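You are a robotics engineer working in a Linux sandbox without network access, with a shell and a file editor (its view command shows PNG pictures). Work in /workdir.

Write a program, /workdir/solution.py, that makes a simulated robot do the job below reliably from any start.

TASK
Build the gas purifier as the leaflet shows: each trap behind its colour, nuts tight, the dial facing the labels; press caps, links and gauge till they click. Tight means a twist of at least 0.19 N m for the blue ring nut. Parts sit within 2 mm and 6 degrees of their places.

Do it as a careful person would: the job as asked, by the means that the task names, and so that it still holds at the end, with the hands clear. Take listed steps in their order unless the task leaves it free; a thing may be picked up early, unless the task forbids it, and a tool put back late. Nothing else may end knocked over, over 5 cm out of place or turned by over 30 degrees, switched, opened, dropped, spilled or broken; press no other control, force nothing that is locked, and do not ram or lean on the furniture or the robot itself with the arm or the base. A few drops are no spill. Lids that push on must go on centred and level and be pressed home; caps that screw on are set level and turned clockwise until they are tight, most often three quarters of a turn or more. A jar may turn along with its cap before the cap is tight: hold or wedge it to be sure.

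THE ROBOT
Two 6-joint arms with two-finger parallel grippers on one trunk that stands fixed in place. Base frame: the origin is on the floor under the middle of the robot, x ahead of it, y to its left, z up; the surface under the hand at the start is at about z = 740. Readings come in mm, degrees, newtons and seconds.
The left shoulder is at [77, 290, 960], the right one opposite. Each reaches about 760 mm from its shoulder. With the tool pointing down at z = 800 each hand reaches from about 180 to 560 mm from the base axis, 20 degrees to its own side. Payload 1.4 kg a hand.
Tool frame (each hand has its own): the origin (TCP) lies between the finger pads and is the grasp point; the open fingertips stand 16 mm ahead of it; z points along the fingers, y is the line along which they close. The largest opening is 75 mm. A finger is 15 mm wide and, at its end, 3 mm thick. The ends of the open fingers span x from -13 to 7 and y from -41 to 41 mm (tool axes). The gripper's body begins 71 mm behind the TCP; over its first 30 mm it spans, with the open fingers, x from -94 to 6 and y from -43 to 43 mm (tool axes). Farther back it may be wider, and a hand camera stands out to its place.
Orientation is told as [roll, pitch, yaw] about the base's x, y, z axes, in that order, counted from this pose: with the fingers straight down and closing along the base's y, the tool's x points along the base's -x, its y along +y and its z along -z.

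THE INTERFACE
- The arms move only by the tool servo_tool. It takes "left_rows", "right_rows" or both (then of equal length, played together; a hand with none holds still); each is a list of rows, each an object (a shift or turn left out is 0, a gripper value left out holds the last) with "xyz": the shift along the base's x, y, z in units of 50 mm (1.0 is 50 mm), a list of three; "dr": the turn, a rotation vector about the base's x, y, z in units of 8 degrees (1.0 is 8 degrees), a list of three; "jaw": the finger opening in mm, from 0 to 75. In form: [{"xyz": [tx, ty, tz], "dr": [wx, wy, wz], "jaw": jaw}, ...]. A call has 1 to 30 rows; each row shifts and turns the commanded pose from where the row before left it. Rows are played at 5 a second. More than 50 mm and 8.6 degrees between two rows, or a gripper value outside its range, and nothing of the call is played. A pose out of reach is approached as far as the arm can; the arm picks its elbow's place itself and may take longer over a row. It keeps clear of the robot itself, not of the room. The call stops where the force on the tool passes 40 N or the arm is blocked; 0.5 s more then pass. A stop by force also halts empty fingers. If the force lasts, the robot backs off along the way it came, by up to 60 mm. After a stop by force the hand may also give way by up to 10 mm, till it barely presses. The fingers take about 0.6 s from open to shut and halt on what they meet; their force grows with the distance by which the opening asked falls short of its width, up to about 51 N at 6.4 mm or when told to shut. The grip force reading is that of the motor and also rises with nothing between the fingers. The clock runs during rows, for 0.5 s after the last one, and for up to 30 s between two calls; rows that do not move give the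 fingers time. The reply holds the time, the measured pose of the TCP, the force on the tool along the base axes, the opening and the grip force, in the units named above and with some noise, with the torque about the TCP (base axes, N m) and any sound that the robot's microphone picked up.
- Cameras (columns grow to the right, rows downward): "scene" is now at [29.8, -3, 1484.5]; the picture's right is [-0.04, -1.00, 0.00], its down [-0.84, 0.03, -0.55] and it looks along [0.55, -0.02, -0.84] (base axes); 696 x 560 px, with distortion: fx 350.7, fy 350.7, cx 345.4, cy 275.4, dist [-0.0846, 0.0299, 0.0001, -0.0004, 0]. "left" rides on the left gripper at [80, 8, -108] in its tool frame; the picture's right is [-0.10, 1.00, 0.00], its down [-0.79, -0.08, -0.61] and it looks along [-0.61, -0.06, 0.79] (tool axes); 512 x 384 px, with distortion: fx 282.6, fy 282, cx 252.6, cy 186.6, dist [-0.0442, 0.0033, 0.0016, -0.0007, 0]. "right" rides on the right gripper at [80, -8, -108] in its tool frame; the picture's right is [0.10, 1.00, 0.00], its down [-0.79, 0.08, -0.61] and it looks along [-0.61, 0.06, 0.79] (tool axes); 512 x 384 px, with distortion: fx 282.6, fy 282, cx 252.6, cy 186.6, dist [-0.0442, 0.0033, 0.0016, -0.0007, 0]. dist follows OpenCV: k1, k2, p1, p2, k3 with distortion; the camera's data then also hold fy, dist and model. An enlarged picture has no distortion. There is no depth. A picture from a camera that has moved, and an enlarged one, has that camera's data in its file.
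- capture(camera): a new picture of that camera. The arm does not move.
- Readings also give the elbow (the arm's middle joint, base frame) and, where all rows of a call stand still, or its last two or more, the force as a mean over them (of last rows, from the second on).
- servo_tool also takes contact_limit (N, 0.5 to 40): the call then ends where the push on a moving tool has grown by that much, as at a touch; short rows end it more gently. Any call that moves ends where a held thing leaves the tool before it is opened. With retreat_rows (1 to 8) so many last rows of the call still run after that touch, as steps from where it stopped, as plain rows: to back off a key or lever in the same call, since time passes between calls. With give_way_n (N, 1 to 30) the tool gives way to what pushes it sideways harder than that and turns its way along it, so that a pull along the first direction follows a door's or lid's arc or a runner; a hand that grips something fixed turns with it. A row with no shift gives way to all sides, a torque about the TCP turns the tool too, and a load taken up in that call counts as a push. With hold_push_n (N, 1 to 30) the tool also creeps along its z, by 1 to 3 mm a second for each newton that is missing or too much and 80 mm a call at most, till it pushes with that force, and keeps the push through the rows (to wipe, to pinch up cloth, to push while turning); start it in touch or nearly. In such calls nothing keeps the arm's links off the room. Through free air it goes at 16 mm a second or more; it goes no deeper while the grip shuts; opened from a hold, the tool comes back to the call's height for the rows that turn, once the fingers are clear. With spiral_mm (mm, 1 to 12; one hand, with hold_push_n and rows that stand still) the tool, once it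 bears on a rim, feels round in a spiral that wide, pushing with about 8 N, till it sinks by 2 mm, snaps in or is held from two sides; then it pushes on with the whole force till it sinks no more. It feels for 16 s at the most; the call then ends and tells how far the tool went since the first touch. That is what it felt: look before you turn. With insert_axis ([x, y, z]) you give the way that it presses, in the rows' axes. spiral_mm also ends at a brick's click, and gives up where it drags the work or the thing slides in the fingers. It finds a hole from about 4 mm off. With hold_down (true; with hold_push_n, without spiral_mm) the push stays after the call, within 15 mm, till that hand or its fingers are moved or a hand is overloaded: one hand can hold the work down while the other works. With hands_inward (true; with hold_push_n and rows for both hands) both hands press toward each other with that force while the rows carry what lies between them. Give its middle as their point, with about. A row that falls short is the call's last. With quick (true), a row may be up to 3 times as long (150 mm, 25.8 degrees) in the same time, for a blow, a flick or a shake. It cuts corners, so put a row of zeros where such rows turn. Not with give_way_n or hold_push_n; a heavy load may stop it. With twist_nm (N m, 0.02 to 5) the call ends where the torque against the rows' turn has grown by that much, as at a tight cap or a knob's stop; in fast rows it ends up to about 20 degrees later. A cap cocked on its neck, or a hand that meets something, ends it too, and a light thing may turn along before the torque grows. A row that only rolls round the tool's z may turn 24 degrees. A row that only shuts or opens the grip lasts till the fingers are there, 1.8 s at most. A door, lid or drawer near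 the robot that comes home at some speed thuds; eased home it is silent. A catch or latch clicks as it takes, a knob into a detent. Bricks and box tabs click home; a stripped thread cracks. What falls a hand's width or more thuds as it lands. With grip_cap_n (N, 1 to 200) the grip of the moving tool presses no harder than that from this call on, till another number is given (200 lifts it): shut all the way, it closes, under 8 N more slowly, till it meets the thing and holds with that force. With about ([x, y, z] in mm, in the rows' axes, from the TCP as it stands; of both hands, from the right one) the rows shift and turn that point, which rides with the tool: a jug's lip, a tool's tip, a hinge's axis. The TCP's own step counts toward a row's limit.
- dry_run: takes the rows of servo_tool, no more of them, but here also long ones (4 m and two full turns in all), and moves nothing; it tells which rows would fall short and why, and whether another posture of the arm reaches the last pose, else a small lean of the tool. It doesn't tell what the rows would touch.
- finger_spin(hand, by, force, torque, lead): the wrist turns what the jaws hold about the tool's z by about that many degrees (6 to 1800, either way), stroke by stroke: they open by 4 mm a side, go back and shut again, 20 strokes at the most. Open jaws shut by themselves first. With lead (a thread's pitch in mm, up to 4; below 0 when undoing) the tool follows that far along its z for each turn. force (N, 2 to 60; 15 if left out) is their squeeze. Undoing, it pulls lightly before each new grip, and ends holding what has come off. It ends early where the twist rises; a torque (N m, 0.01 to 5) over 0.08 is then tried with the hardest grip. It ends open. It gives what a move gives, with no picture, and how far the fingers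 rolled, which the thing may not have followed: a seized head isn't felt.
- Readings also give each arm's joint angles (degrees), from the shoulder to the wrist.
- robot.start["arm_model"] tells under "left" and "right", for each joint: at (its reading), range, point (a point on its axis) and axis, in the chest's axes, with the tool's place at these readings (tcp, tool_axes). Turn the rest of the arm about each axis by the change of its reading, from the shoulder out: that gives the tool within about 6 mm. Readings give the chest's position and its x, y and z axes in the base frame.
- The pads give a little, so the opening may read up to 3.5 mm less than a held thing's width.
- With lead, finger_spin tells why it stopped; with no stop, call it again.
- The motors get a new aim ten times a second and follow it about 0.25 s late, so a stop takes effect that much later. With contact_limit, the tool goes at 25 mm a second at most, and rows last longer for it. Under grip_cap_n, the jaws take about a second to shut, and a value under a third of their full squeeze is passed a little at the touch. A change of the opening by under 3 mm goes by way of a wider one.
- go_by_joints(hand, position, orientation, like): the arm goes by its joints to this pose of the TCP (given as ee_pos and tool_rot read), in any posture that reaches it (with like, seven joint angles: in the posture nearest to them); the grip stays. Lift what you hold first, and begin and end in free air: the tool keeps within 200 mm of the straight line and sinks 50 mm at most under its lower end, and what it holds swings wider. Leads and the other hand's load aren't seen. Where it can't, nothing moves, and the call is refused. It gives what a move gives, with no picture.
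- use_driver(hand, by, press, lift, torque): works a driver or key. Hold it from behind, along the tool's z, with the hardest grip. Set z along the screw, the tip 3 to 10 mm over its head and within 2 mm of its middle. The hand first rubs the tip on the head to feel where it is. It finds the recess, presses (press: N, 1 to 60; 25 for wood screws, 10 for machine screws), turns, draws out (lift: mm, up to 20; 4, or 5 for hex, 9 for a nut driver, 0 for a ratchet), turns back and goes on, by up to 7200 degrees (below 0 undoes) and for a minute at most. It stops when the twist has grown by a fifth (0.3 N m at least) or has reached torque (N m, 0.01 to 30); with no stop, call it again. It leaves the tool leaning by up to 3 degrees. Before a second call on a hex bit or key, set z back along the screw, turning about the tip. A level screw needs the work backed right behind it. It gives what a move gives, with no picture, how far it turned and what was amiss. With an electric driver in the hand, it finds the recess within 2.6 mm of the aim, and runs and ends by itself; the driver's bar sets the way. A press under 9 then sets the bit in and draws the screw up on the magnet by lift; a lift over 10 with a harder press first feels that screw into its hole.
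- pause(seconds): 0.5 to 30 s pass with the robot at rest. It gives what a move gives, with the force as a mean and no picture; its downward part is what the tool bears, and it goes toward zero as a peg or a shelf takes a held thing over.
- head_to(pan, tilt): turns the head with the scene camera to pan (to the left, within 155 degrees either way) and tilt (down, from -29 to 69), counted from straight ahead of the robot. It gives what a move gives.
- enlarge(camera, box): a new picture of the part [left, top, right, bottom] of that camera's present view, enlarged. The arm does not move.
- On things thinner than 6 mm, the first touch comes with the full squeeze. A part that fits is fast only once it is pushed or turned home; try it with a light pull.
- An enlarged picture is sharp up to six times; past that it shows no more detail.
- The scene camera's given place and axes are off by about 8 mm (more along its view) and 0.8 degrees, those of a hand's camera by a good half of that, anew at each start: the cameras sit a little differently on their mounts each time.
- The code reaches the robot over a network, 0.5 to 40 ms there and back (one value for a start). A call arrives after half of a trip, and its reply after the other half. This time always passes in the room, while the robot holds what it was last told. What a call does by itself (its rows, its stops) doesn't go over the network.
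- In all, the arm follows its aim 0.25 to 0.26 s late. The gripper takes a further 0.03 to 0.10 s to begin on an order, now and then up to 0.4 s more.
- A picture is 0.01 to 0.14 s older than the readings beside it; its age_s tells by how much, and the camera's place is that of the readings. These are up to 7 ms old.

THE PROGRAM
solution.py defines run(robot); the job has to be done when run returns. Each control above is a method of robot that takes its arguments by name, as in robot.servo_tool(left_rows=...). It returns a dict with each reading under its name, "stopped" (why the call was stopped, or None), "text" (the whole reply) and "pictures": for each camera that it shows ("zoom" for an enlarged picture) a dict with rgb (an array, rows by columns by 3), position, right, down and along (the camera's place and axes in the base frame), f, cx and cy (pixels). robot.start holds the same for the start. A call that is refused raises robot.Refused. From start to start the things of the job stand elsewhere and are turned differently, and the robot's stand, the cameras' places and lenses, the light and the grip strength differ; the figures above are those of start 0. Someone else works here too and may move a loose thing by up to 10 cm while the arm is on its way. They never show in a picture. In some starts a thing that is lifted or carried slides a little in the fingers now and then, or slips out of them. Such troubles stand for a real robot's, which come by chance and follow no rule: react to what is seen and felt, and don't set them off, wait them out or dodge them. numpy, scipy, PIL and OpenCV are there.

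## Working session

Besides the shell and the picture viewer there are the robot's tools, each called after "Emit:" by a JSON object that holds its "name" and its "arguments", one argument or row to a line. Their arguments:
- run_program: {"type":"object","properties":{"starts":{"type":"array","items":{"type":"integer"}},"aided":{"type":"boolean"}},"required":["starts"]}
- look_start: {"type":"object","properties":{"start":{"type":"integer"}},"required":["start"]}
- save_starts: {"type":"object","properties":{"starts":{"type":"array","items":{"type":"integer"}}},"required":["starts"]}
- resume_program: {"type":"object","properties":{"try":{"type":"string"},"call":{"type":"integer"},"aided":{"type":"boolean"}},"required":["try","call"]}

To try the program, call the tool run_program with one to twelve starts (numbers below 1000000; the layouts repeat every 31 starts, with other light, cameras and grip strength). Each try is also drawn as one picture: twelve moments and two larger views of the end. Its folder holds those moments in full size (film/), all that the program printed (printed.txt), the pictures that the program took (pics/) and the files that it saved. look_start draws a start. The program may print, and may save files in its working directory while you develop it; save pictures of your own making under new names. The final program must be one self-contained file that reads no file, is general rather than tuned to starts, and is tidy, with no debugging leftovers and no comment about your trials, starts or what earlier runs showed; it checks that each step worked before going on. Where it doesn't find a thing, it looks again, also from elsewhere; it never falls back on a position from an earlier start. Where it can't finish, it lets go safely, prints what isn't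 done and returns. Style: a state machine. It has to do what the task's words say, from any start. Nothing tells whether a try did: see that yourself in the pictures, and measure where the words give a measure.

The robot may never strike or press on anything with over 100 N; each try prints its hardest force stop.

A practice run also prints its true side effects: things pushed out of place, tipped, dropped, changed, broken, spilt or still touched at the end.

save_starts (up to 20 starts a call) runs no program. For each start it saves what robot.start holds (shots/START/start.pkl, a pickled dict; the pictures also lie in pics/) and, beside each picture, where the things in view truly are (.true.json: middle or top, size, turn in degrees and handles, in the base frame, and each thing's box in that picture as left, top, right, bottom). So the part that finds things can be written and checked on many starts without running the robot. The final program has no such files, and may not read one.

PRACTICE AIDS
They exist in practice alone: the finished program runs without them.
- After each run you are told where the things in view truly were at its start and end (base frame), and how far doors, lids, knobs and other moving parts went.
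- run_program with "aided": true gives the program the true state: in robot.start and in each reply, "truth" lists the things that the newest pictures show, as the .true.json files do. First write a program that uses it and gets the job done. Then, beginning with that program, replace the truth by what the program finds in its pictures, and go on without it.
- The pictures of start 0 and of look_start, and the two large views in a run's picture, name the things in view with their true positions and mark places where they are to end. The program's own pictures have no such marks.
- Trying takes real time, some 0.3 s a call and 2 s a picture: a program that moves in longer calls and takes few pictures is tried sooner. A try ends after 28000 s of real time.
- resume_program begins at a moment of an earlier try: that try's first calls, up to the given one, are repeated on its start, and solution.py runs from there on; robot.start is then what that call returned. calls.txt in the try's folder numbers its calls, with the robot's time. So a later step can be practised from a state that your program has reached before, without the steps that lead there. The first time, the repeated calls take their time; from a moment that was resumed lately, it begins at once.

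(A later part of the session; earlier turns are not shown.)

```bash
cd /workdir && wc -l src/* && ls runs && du -sh runs
```

```text
    94 src/10_geometry.py
   112 src/20_shape.py
   251 src/30_view.py
   122 src/40_kinematics.py
   305 src/45_arm.py
   232 src/50_things.py
    52 src/55_plan.py
   384 src/60_scene.py
   268 src/70_planner.py
   505 src/80_builder.py
  2325 total
003_start1
004_start1
005_start1
006_start1
006_start9
007_start1
007_start4
007_start9
008_start9
009_start9
010_start0
011_start9
012_start9
013_start9
014_start9
015_start9
016_start9
017_start1
017_start10
017_start2
017_start3
017_start4
017_start5
017_start6
017_start7
017_start8
017_start9
018_start11
018_start12
018_start13
018_start14
018_start15
018_start16
018_start17
018_start18
018_start19
018_start20
019_start21
019_start22
019_start23
019_start24
019_start25
019_start26
019_start27
019_start28
019_start29
019_start30
020_start9
021_start9
022_start9
023_start9
024_start9
025_start9
026_start9
027_start9
028_start9
029_start9
030_start32
030_start35
030_start36
030_start39
030_start41
031_start39
032_start39
033_start39
034_start32
034_start33
034_start34
034_start37
034_start41
034_start53
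3.4G	runs
```

```bash
cd /workdir && cat src/10_* src/20_* src/40_* src/45_*
```

```text
from copy import copy
from dataclasses import dataclass
from enum import Enum, auto
from functools import cached_property
from itertools import pairwise, product

import cv2
import numpy as np
from scipy.spatial import ConvexHull
from scipy.spatial.transform import Rotation

# ---------------------------------------------------------------- geometry

EX, EY, EZ = np.eye(3)
DEG = np.pi / 180
norm = np.linalg.norm


def unit(v):
    v = np.asarray(v, float)
    return v / np.maximum(norm(v, axis=-1, keepdims=True), 1e-12)


def turn(vector):
    """Rotation matrix of a rotation vector."""
    return cv2.Rodrigues(np.asarray(vector, float))[0]


def turn_of(R):
    """Rotation vector of a rotation matrix."""
    return Rotation.from_matrix(R).as_rotvec()


def swing(a, b):
    """The smallest rotation that takes direction a to direction b."""
    a, b = unit(a), unit(b)
    axis = np.cross(a, b)
    if norm(axis) < 1e-9 and a @ b < 0:
        return turn(np.pi * unit(np.cross(a, EX if abs(a[0]) < 0.9 else EY)))
    return turn(unit(axis) * np.arctan2(norm(axis), a @ b))


def angle_between(a, b):
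    return np.arccos(np.clip(unit(a) @ unit(b), -1, 1))


def wrap(angle):
    return (angle + np.pi) % (2 * np.pi) - np.pi


def pose(R=np.eye(3), p=(0, 0, 0)):
    T = np.eye(4)
    T[:3, :3], T[:3, 3] = R, p
    return T


def shift(x, y=None, z=None):
    return pose(p=x if y is None else (x, y, z))


def spin(axis, angle):
    return pose(turn(np.asarray(axis) * angle))


def about(point, R):
    """The motion that turns by R about a point."""
    return pose(R, point - R @ point)


def screw(step, pivot):
    """The motion that turns by step[3:] about the pivot and shifts it by step[:3]."""
    return shift(step[:3]) @ about(pivot, turn(step[3:]))


def screw_of(motion, pivot):
    return np.r_[carry(motion, pivot) - pivot, turn_of(motion[:3, :3])]


def inverse(T):
    return pose(T[:3, :3].T, -T[:3, :3].T @ T[:3, 3])


def carry(T, points):
    return np.asarray(points, float) @ T[:3, :3].T + T[:3, 3]


def carry_all(poses, points):
    """The points under each of a stack of poses."""
    return points @ np.swapaxes(poses[..., :3, :3], -1, -2) + poses[..., None, :3, 3]


def heading(v):
    return np.arctan2(v[1], v[0])


# ---------------------------------------------------------------- shapes

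class Shape:
    """The visible edges and the solids of a rigid thing, in its own frame."""

    def __init__(self, clear=False):
        self.clear = clear
        self.points, self.tangents = np.zeros((0, 3)), np.zeros((0, 3))
        self.spine = np.zeros((0, 7))
        self.tubes = np.zeros((0, 9))
        self.hulls, self.paints = [], {}

    def edge(self, points, tangents):
        self.points = np.vstack([self.points, points])
        self.tangents = np.vstack([self.tangents, np.broadcast_to(tangents, np.shape(points))])

    def ring(self, radius, z, at=np.eye(4)):
        count = int(14.01 + 2 * radius)
        a = np.arange(count) * 2 * np.pi / count
        radial = np.c_[np.cos(a), np.sin(a), 0 * a]
        self.edge(carry(at, radius * radial + z * EZ), np.cross(EZ, radial) @ at[:3, :3].T)

    def line(self, a, b, step=3.0):
        a, b = np.asarray(a, float), np.asarray(b, float)
        count = max(2, int(norm(b - a) / step + 0.47))
        self.edge(a + np.outer((np.arange(count) + 0.5) / count, b - a), unit(b - a))

    def loop(self, corners, step=3.0):
        for a, b in zip(corners, np.roll(corners, -1, axis=0)):
            self.line(a, b, step)

    def flank(self, a, b, radius, step=2.5):
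        """The two outlines of a cylinder, which depend on where it is seen from."""
        a, b = np.asarray(a, float), np.asarray(b, float)
        count = max(1, int(norm(b - a) / step + 0.47))
        rows = [[*(a + (i + 0.5) / count * (b - a)), *unit(b - a), radius] for i in range(count)]
        self.spine = np.vstack([self.spine, rows])

    def tube(self, a, b, radius, bore=0.0):
        a, b = np.asarray(a, float), np.asarray(b, float)
        self.tubes = np.vstack([self.tubes, [*a, *unit(b - a), norm(b - a), radius, bore]])

    def hull(self, corners):
        self.hulls.append(np.unique(ConvexHull(corners).equations.round(5), axis=0))

    def turned(self, rings, flanks, tubes, at=np.eye(4)):
        """A turned piece: rings (r, z), flanks (r, z0, z1) and solids (r, bore, z0, z1)."""
        for radius, z in rings:
            self.ring(radius, z, at)
        for radius, z0, z1 in flanks:
            self.flank(carry(at, z0 * EZ), carry(at, z1 * EZ), radius)
        for radius, bore, z0, z1 in tubes:
            self.tube(carry(at, z0 * EZ), carry(at, z1 * EZ), radius, bore)
        return self

    def paint(self, colour, rings, at=np.eye(4)):
        """Notes the colour of the surface along rings (r, z)."""
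        a = np.arange(12) * np.pi / 6
        rings = [carry(at, np.c_[r * np.cos(a), r * np.sin(a), z + 0 * a]) for r, z in rings]
        self.paints[colour] = np.vstack([self.paints.get(colour, np.zeros((0, 3))), *rings])
        return self

    def outline(self, eye):
        """Points and tangents of all edges as seen from eye, hidden ones included."""
        centre, axis, radius = self.spine[:, :3], self.spine[:, 3:6], self.spine[:, 6:]
        out = eye - centre
        out -= axis * np.sum(out * axis, 1, keepdims=True)
        near = np.minimum(radius / np.maximum(norm(out, axis=1, keepdims=True), 1e-6), 1)
        out = unit(out)
        middle, aside = centre + radius * near * out, radius * np.sqrt(1 - near ** 2) * np.cross(axis, out)
        return (np.vstack([self.points, middle + aside, middle - aside]),
                np.vstack([self.tangents, axis, axis]))

    def hides(self, points, eye, grown=-0.15):
        """Which points have one of the solids between them and eye."""
        hidden = np.zeros(len(points), bool)
        if self.clear:
            return hidden
        rays = eye - points
        if len(self.tubes):
            foot, axis = self.tubes[:, :3], self.tubes[:, 3:6]
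            length, radius, bore = self.tubes[:, 6:].T
            z0, dz = points @ axis.T - np.sum(foot * axis, 1), rays @ axis.T + 1e-9
            a = np.sum(rays ** 2, 1)[:, None] - dz ** 2 + 1e-6
            b = np.sum(points * rays, 1)[:, None] - rays @ foot.T - z0 * dz
            c = np.sum(points ** 2, 1)[:, None] - 2 * points @ foot.T + np.sum(foot ** 2, 1) - z0 ** 2
            ends = (-grown - z0) / dz, (length + grown - z0) / dz
            first, last = np.maximum(np.minimum(*ends), 0), np.minimum(np.maximum(*ends), 1)

            def run_inside(r):
                half = np.sqrt(np.maximum(b * b - a * (c - r * r), 0))
                return np.maximum(np.minimum((half - b) / a, last) - np.maximum((-half - b) / a, first), 0)

            hollow = np.where(bore > 0, np.maximum(bore - grown, 0), 0)
            hidden |= (run_inside(radius + grown) - run_inside(hollow) > 1e-5).any(1)
        for planes in self.hulls:
            rate = rays @ planes[:, :3].T + 1e-9
            cross = (grown - points @ planes[:, :3].T - planes[:, 3]) / rate
            hidden |= (np.where(rate < 0, cross, 0).max(1, initial=0)
                       < np.where(rate > 0, cross, 1).min(1, initial=1))
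        return hidden


def rectangle(x, y, half_x, half_y, z):
    return np.array([[x + i * half_x, y + j * half_y, z] for i, j in ((-1, -1), (1, -1), (1, 1), (-1, 1))])


def block(low, high):
    return np.array([[x, y, z] for x in (low[0], high[0]) for y in (low[1], high[1]) for z in (low[2], high[2])],
                    float)


# ---------------------------------------------------------------- the arms' kinematics and the hand's form

TABLE = 740.0
UPPER_ARM, FOREARM, CRANK = 264.0, np.hypot(245, 60), np.arctan2(245, 60)
WRIST, HAND, HAND_OFFSET = 74.0, 166.3, 44.0
LOWEST = np.radians([-130, -85, -68, -88, -88, -118])
HIGHEST = np.radians([130, 115, 84, 88, 88, 118])
STIFFNESS = 1000.0 * np.array([80, 80, 80, 10, 10, 10])
FRICTION = np.radians([0.25, 0.75, 0.45, 0.35, 0.3, 0.3])
RUN_UP = np.radians([1.1, 1.8, 1.5, 1.6, 2.2, 1.6])
FINGERS_DOWN = np.diag([-1.0, 1, -1])
TIP, PALM, WIDEST = 16.3, -62.5, 75.0


def chain(sign, q):
    """Axes of the six joints, points on them and the tool's pose, for one or many sets of angles."""
    a = np.moveaxis(np.asarray(q, float), -1, 0)[..., None]
    out, side = np.cos(a[0]) * EX + np.sin(a[0]) * EY, np.cos(a[0]) * EY - np.sin(a[0]) * EX

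    def leaning(angle):
        return np.sin(angle) * out + np.cos(angle) * EZ

    root = np.array([60, 300 * sign, 960]) + 0 * out
    shoulder = root + 20 * out
    elbow = shoulder + UPPER_ARM * leaning(a[1])
    wrist = elbow + FOREARM * leaning(a[1] + a[2] + CRANK)
    up, ahead = leaning(a[1] + a[2] + a[3]), leaning(a[1] + a[2] + a[3] + np.pi / 2)
    knuckle = wrist + WRIST * ahead
    z, across = np.cos(a[4]) * ahead + np.sin(a[4]) * side, np.cos(a[4]) * side - np.sin(a[4]) * ahead
    x, y = np.sin(a[5]) * across - np.cos(a[5]) * up, np.cos(a[5]) * across + np.sin(a[5]) * up
    T = np.zeros(out.shape[:-1] + (4, 4))
    T[..., :3, :], T[..., 3, 3] = np.stack([x, y, z, knuckle + HAND * z + HAND_OFFSET * x], -1), 1
    return (np.stack([EZ + 0 * out, side, side, side, up, z], -2),
            np.stack([root, shoulder, elbow, wrist, knuckle, knuckle], -2), T)


def fold(out, up):
    """Shoulder and elbow angles that bring the wrist so far out and up, or as near as they can."""
    bend = np.arccos(np.clip((out ** 2 + up ** 2 - UPPER_ARM ** 2 - FOREARM ** 2) / (2 * UPPER_ARM * FOREARM), -1, 1))
    return np.arctan2(out, up) - np.arctan2(FOREARM * np.sin(bend), UPPER_ARM + FOREARM * np.cos(bend)), bend - CRANK


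def solve(sign, T):
    """Joint angles for one or many tool poses; a pose out of reach gets angles beyond the limits."""
    x, y, z, tcp = np.moveaxis(T[..., :3, :], (-1, -2), (0, 1))
    knuckle = tcp - HAND * z - HAND_OFFSET * x
    dx, dy, dz = knuckle[0] - 60, knuckle[1] - 300 * sign, knuckle[2] - 960
    base = np.arctan2(dy, dx)
    x_side, y_side, z_side = (np.cos(base) * v[1] - np.sin(base) * v[0] for v in (x, y, z))
    pitch = np.arctan2(-z[2], np.cos(base) * z[0] + np.sin(base) * z[1])
    shoulder, elbow = fold(np.hypot(dx, dy) - 20 - WRIST * np.cos(pitch), dz + WRIST * np.sin(pitch))
    return np.stack([base, shoulder, elbow, pitch - shoulder - elbow, np.arcsin(np.clip(z_side, -1, 1)),
                     np.arctan2(x_side, y_side)], -1)


def leeway(q):
    """The angle by which the joints stay within their limits."""
    return np.minimum(q - LOWEST, HIGHEST - q).min(-1)


def raised(q, height, inward=0.0):
    """Joint angles with the wrist higher up and drawn in, and the hand turned as little as can be."""
    out = UPPER_ARM * np.sin(q[1]) + FOREARM * np.sin(q[1] + q[2] + CRANK) - inward
    up = UPPER_ARM * np.cos(q[1]) + FOREARM * np.cos(q[1] + q[2] + CRANK) + height
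    shoulder, elbow = fold(np.clip(out, 130, np.sqrt(max(512 ** 2 - up ** 2, 130 ** 2))), up)
    wrist = np.clip(q[1] + q[2] + q[3] - shoulder - elbow, LOWEST[3] + 2 * DEG, HIGHEST[3] - 2 * DEG)
    return np.array([q[0], shoulder, elbow, wrist, q[4], q[5]])


def leaning_hand(azimuth, pitch, roll=0.0):
    """The tool's axes when it points down, leaning by pitch toward the azimuth."""
    return spin(EZ, azimuth) @ spin(EY, -pitch) @ spin(EZ, roll) @ pose(FINGERS_DOWN)


FINGER_SECTIONS = np.array([(TIP, -5, 3), (12, -8, 3.7), (6, -13, 4.8), (-2, -19, 6.2), (-11, -24, 8), (-23, -32, 13),
                            (-35, -40, 18), (-48, -51, 24), (PALM, -60, 26)])
CAMERA_BOX = carry(shift(85, 0, -114) @ spin(EY, -37.7 * DEG), block((-21, -22, -12), (21, 22, 12)))


def finger_shape(side):
    """A finger whose pad lies in the tool's plane y = 0."""
    shape = Shape()
    mirror = np.array([1, side, 1])
    for a, b, step in (((7, 2.86, 15.5), (7, 7.67, -10.85), 1.5), ((7, 7.67, -10.85), (7, 22.9, -47), 1.5),
                       ((-5.7, 0.1, 15), (-18.1, 0.1, 0), 1.5), ((-18.1, 0.1, 0), (-34.6, 0.1, -27), 1.5),
                       ((6, 0.3, TIP), (-1, 0.3, TIP), 0.7), ((7, 0.9, TIP), (7, 2.1, TIP), 0.2)):
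        shape.line(mirror * a, mirror * b, step)
    if side > 0:
        shape.line((7, 6, -60.3), (7, 23, -60.3), 1.5)
    for sections in (FINGER_SECTIONS[[0, 3, 4]], FINGER_SECTIONS[[4, 7, 8]]):
        shape.hull(mirror * [(x, y, z) for z, back, thick in sections for x in (back, 7) for y in (0, thick)])
    return shape


def body_shape():
    shape = Shape()
    shape.hull(block((-94, -48, -100), (7, 48, -60)))
    shape.hull(CAMERA_BOX)
    shape.tube((-44, 0, -100), (-44, 0, -200), 36)
    shape.tube((85, 0, -130), (-20, 0, -125), 20)
    return shape


def hand_balls():
    """Balls that outline the hand with a margin: x, y, z, radius, and the side of the finger that carries each."""
    balls = [(x, side * y, z, 0, side) for side in (-1, 1) for z, back, thick in FINGER_SECTIONS
             for x in np.linspace(back, 7, 3 if z > -10 else 4) for y in (0, thick)]
    balls += [(x, y, PALM, 0, 0) for x in (7, -12, -30, -50, -70) for y in np.linspace(-45, 45, 7)]
    balls += [(-80, y, -70, 14, 0) for y in (-30, 0, 30)]
    balls += [(x, y, -88, 20, 0) for x in (-12, -44, -74) for y in (-26, 26)]
    balls += [(-44, 0, z, 38, 0) for z in (-115, -145, -175)]
    balls += [(x, 0, -130, 20, 0) for x in (10, 40, 70)]
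    balls += [(*(a + b) / 2, 2, 0) for i, a in enumerate(CAMERA_BOX) for b in CAMERA_BOX[i:] if norm(a - b) < 52]
    balls = np.unique(np.round(balls, 2), axis=0)
    balls[:, 3] += 0.03 * norm(balls[:, :3] - (0, 0, TIP), axis=1)
    return balls


FINGERS = {side: finger_shape(side) for side in (-1, 1)}
BODY = body_shape()
HAND_BALLS = hand_balls()

# ---------------------------------------------------------------- moving an arm

class Setback(Exception):
    """A step did not work; the state machine looks again and goes on from what it finds."""


class Link:
    """The line to the robot: keeps the newest readings and the sounds heard."""

    def __init__(self, robot):
        self.robot, self.readings, self.sounds = robot, dict(robot.start), []

    def call(self, name, **arguments):
        try:
            reply = getattr(self.robot, name)(**arguments)
        except self.robot.Refused as refusal:
            raise Setback(f"{name} was refused: {refusal}") from None
        self.readings.update(reply)
        self.sounds += [line for line in reply["text"].splitlines() if line.startswith("heard")]
        return reply

    def zoom(self, camera, wide, points, most):
        """An enlarged picture that shows the points; wide tells where they lie in the camera's full view."""
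        lens = self.robot.start["pictures"][camera]
        size = np.array(lens["rgb"].shape[1::-1])
        local = carry(inverse(wide), points)
        flat = np.clip(local[:, :2] / np.maximum(local[:, 2:], 1), -1.3, 1.3)
        r2 = np.sum(flat ** 2, 1, keepdims=True)
        pixels = (lens["cx"], lens["cy"]) + lens["f"] * flat * (1 + lens["dist"][0] * r2 + lens["dist"][1] * r2 ** 2)
        half = size / 2 * np.clip((np.ptp(pixels, axis=0) / size).max(), 1 / most, 1)
        middle = np.clip((pixels.min(0) + pixels.max(0)) / 2, half, size - half)
        box = np.round(np.r_[middle - half, middle + half]).astype(int).tolist()
        return View(self.call("enlarge", camera=camera, box=box)["pictures"]["zoom"])


class Arm:
    """An arm with a running estimate of where its hand and camera truly are, and of its joints' friction."""

    def __init__(self, link, side):
        self.link, self.side, self.sign = link, side, 1 if side == "left" else -1
        self.given_mount = inverse(self.read_pose) @ View(link.robot.start["pictures"][side]).given
        self.aim, self.jaw = None, WIDEST
        self.home = np.radians([62 * self.sign, -12, 0, 80, 0, 0])
        self.forget()

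    def forget(self):
        """Goes back to the readings as they are, with their full doubt."""
        self.base, self.offsets, self.mount, self.fixed_at = np.eye(4), np.zeros(6), self.given_mount, self.q
        self.doubt = np.diag(np.r_[12, 12, 4, np.radians([0.2, 0.2, 1, 1.2, 1.2, 1.2, 3, 3, 3]),
                                   6, 6, 6, np.radians([0.5, 0.5, 0.5])] ** 2)

    def reading(self, name):
        return np.array(self.link.readings[f"{self.side}_{name}"], float)

    @property
    def read_pose(self):
        R = Rotation.from_euler("xyz", self.reading("tool_rot"), degrees=True).as_matrix()
        return pose(R @ FINGERS_DOWN, self.reading("ee_pos"))

    @property
    def q(self):
        return solve(self.sign, self.read_pose)

    @property
    def gap(self):
        return float(self.reading("finger_gap"))

    @property
    def tool(self):
        return self.tool_at(self.q)

    @property
    def root(self):
        return carry(self.base, (60, 300 * self.sign, 960))

    def tool_at(self, q):
        return self.base @ chain(self.sign, q + self.offsets)[2]

    def joints_for(self, T):
        return solve(self.sign, inverse(self.base) @ T) - self.offsets

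    def jacobian(self, q, point):
        axes, points, _ = chain(self.sign, q + self.offsets)
        axes, points = axes @ self.base[:3, :3].T, carry(self.base, points)
        return np.c_[np.cross(axes, point - points), axes].T

    def balls(self, q, gap, held=np.zeros((0, 3))):
        """Balls (x, y, z, radius) round the hand, the points that it holds and the forearm, for many postures."""
        _, points, T = chain(self.sign, q + self.offsets)
        T = self.base @ T
        hand = np.vstack([HAND_BALLS, np.c_[held, np.zeros((len(held), 2))]])
        opened = hand[:, 4:] * (np.asarray(gap)[..., None] / 2 * T[..., :3, 1])[..., None, :]
        shares = np.array([[0, 0.5, 0.5], [0, 1, 0], [0.2, 0.8, 0], [0.4, 0.6, 0], [0.7, 0.3, 0]])
        centres = np.concatenate([carry_all(T, hand[:, :3]) + opened, shares @ carry(self.base, points[..., 2:5, :])], -2)
        radii = np.broadcast_to(np.r_[hand[:, 3], 42, 42, 45, 50, 50][:, None], centres.shape[:-1] + (1,))
        return np.concatenate([centres, radii], -1)

    def screens(self, whole=True):
        """The solids of the hand, and of the whole arm, as they may hide things from a camera."""
        T = self.tool
        bodies = [(FINGERS[side], T @ shift(0, side * self.gap / 2, 0)) for side in FINGERS]
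        limbs = Shape()
        if not whole:
            limbs.hulls = BODY.hulls[:1]
            return bodies + [(limbs, T)]
        points = chain(self.sign, self.q + self.offsets)[1]
        for a, b in zip(points[1:4], points[2:5]):
            limbs.tube(a - 30 * unit(b - a), b + 30 * unit(b - a), 45)
        return bodies + [(BODY, T), (limbs, self.base)]

    # ---- seeing

    def look(self, points=None, most=3.0):
        """A picture of the hand's camera: its full view, or enlarged round the given points."""
        camera = self.tool @ self.mount
        if points is None:
            points, most = carry(camera, [EZ]), 1
        view = self.link.zoom(self.side, camera, points, most)
        view.pose, view.screens = camera, self.screens(whole=False)
        return view

    def absorb(self, rates, view, points, tangents, least):
        """Fits edges of known place and corrects the estimate; rates tells how it moves the camera."""
        expected = rates @ self.doubt @ rates.T + np.linalg.inv(belief(0.1, 0.03))
        prior = np.linalg.inv(expected)
        fit = seek([(view, points, tangents)], view.eye, prior)
        if fit.score < least or fit.count < 60:
            return False
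        gain = self.doubt @ rates.T @ prior
        self.doubt = self.doubt - gain @ (expected - np.linalg.inv(fit.information)) @ gain.T
        return gain, inverse(fit.motion) @ view.pose

    def correct(self, step):
        self.base = screw(step[:6], self.root) @ self.base
        self.offsets = self.offsets + step[6:12]
        self.mount = screw(step[12:], self.mount[:3, 3]) @ self.mount

    def find_fingers(self):
        """Learns how the camera sits on the hand from where it sees the fingers."""
        view = self.look()
        view.pose = self.mount
        points = np.vstack([FINGERS[side].points + side * self.gap / 2 * EY for side in FINGERS])
        tangents = np.vstack([finger.tangents for finger in FINGERS.values()])
        seen = view.shows(points)
        found = self.absorb(np.eye(18)[12:], view, points[seen], tangents[seen], 0.4)
        if found:
            self.correct(found[0] @ screw_of(found[1] @ inverse(self.mount), view.eye))
        return bool(found)

    def fix(self, landmarks, others=(), least=0.33):
        """Learns where the hand truly is from a picture of landmarks; returns that picture or None."""
        q, view = self.q, self.look()
        drift = np.r_[0.7, 0.7, 0.7, np.radians([0, 0, 0, 0.2, 0.08, 0.08, 0.2, 0.2, 0.2]), np.zeros(6)]
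        self.doubt = self.doubt + np.diag(drift ** 2) * np.clip(norm(q - self.fixed_at) / (40 * DEG), 0.15, 1)
        self.fixed_at = q
        rates = np.c_[np.eye(6), self.jacobian(q, view.eye), np.kron(np.eye(2), self.tool[:3, :3])]
        rates[:3, 3:6] = np.cross(np.eye(3), view.eye - self.root).T
        found = self.absorb(rates, view, *visible_edges(view, landmarks, others), least)
        if not found:
            return None
        for _ in range(3):
            self.correct(found[0] @ screw_of(found[1] @ inverse(view.pose), view.eye))
            view.pose = self.tool @ self.mount
        view.screens = self.screens(whole=False)
        return view

    # ---- moving

    def take_aim(self):
        """Sets the commanded pose to where the hand is, so that it is known again."""
        self.aim = self.read_pose
        self.link.call("go_by_joints", hand=self.side, position=self.reading("ee_pos").tolist(),
                       orientation=self.reading("tool_rot").tolist())

    def play(self, commands, jaw=None, rest=0, **options):
        """Sends joint commands as rows, then sets the opening and waits so many rows."""
        rows = []
        for T in chain(self.sign, np.clip(commands, LOWEST - 3 * DEG, HIGHEST))[2] if len(commands) else ():
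            step = screw_of(T @ inverse(self.aim), self.aim[:3, 3]) / np.repeat([50, 8 * DEG], 3)
            count = int(max(norm(step[:3]), norm(step[3:])) / 0.98) + 1
            rows += [{"xyz": (step[:3] / count).tolist(), "dr": (step[3:] / count).tolist()}] * count
            self.aim = T
        if jaw is not None:
            self.jaw = float(np.clip(jaw, 0, WIDEST))
            rows.append({"jaw": self.jaw})
        rows += [{}] * rest
        for first in range(0, len(rows), 30):
            reply = self.link.call("servo_tool", **{f"{self.side}_rows": rows[first:first + 30]}, **options)
            if reply["stopped"] or "out of reach" in reply["text"]:
                self.aim = None
                raise Setback(reply["stopped"] or reply["text"].splitlines()[-1])

    def follow(self, path, loads=None, jaw=None, rest=0):
        """Moves through joint angles, one set a row, leading each joint by its friction and its load."""
        if self.aim is None:
            self.take_aim()
        previous = self.q
        lag = solve(self.sign, self.aim) - previous
        lead = np.clip(lag, -FRICTION, FRICTION)
        strain, commands = lag - lead, []
        for i, q in enumerate(path):
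            lead = np.clip(lead + 3 * (q - previous), -FRICTION, FRICTION)
            share = min((i + 1) / min(len(path), 4), 1)
            commands.append(q + lead + (1 - share) * strain + share * (0 if loads is None else loads[i]))
            previous = q
        self.play(np.array(commands), jaw, rest)

    def line(self, T, speed, begin=None):
        """Joint angles along the straight way to a tool pose, at about so many mm a row."""
        begin = self.tool if begin is None else begin
        step = screw_of(T @ inverse(begin), begin[:3, 3])
        count = int(max(norm(step[:3]), 250 * norm(step[3:])) / speed) + 1
        shares = np.arange(1, count + 1) / count
        if speed > 8:
            shares = np.r_[shares[:-1], 1 - 0.3 / count, 1]
        return self.joints_for(np.array([screw(share * step, begin[:3, 3]) @ begin for share in shares]))

    def glide(self, T, speed=15.0, **how):
        """Moves the tool straight to a pose."""
        path = self.line(T, speed)
        if leeway(path).min() < min(leeway(self.q), 0) - 1.5 * DEG:
            raise Setback("the straight way is out of reach")
        self.follow(path, **how)

    def sweep(self, corners, pace=1.0):
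        """Moves through joint angles at travelling speed, easing in and out."""
        corners = np.vstack([self.q, corners])
        fine = np.vstack([np.linspace(a, b, 12, endpoint=False) for a, b in zip(corners, corners[1:])] + [corners[-1]])
        T = self.tool_at(fine)
        rows = np.maximum(norm(np.diff(T[:, :3, 3], axis=0), axis=1) / 46,
                          norm(np.diff(T[:, :3, :3], axis=0), axis=(1, 2)) / np.sqrt(2) / (7.2 * DEG)) / pace
        along = np.r_[0, np.cumsum(rows + 1e-9)]
        count = int(along[-1] + 3)
        speed = np.minimum(np.minimum(np.arange(count) + 0.7, np.arange(count)[::-1] + 0.5) / 2, 1)
        stations = np.cumsum(speed) / speed.sum() * along[-1]
        self.follow(np.array([np.interp(stations, along, joint) for joint in fine.T]).T)

    def travel(self, room, goal, held=np.zeros((0, 3))):
        """Goes to joint angles over the lowest way that keeps clear of the room."""
        begin = self.q
        ends = self.tool_at(np.array([begin, goal]))[:, :3, 3]
        ways = []
        for level, inward in product(TABLE + np.array([0, 80, 120, 160, 200, 250, 300]), (0, 70)):
            corners = [raised(q, level - p[2], inward) if level > p[2] else q for q, p in zip((begin, goal), ends)]
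            way = np.vstack([np.linspace(a, b, n) for a, b, n in zip([begin] + corners, corners + [goal], (8, 30, 8))])
            free = clearance(self.balls(way, self.gap, held), room.floors + room.solids)
            away = norm(self.tool_at(way)[:, None, :2, 3] - ends[:, :2], axis=2)
            lack = np.max(np.minimum((free[[0, -1]] - 3 + 0.2 * away).min(1), 22) - free)
            ways.append((max(lack, 0) + 0.002 * level, free.min() - min(free[0], free[-1], 0), corners))
            if lack <= 0:
                break
        _, spare, corners = min(ways, key=lambda way: way[0])
        if spare < -4:
            raise Setback("no free way for the arm")
        self.sweep(corners + [goal])

    def above(self, T, height):
        """Joint angles for a tool pose that is raised by a height, or for the nearest that the arm can take."""
        q = self.joints_for(shift(0, 0, height) @ T)
        return q if leeway(q) > DEG else np.clip(raised(self.joints_for(T), height), LOWEST + DEG, HIGHEST - DEG)

    def rise(self, height):
        """Goes straight up."""
        T = self.tool
        self.follow([self.above(T, level) for level in np.linspace(0, height, int(height / 10) + 2)[1:]])

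    def park(self, room):
        if norm(self.q - self.home) > 8 * DEG:
            self.travel(room, self.home)

    def run_up(self, T, deeper=0.0):
        """Backs off upward and comes down to a pose, always alike, so that what it misses by repeats."""
        q = self.joints_for(T)
        up = self.joints_for(shift(0, 0, 10) @ T) - q
        sense = np.r_[1, np.sign(up[1:4]), -1, 1]
        back = sense * np.maximum(1.7 * np.abs(up), RUN_UP)
        depths = np.linspace(-10, deeper, int(3.5 + deeper / 3.3) + 1)
        down = self.joints_for(np.array([shift(0, 0, -depth) @ T for depth in depths]))
        way = np.vstack([q + [up + 2 * sense * FRICTION, back + sense * FRICTION, back + sense * FRICTION,
                              (back + up) / 2], down])
        self.play(way - sense * FRICTION, rest=1)

    def loads(self, path, force, point, twist=0.0):
        """Joint leads that make a point in the tool's frame push with a force and twist about the vertical."""
        wrench = np.r_[force, 0, 0, 1000 * twist]
        return [self.jacobian(q, carry(self.tool_at(q), point)).T @ wrench / STIFFNESS for q in path]

    def open(self, gap):
        self.play((), gap, rest=1)

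    def shut(self):
        """Shuts the fingers softly, then hard; the joints' lead is taken off first, lest the hand creep on."""
        self.play([self.q], 0, rest=2, grip_cap_n=10)
        self.play((), 0, rest=1, grip_cap_n=200)

    def lower(self):
        """Goes down till the hand or its load touches something."""
        self.aim = None
        self.link.call("servo_tool", **{f"{self.side}_rows": [{"xyz": [0, 0, -0.2]}] * 30}, contact_limit=6)

    def relax(self):
        """Takes all push and twist off the hand where it stands."""
        self.follow([self.q] * 3)
```

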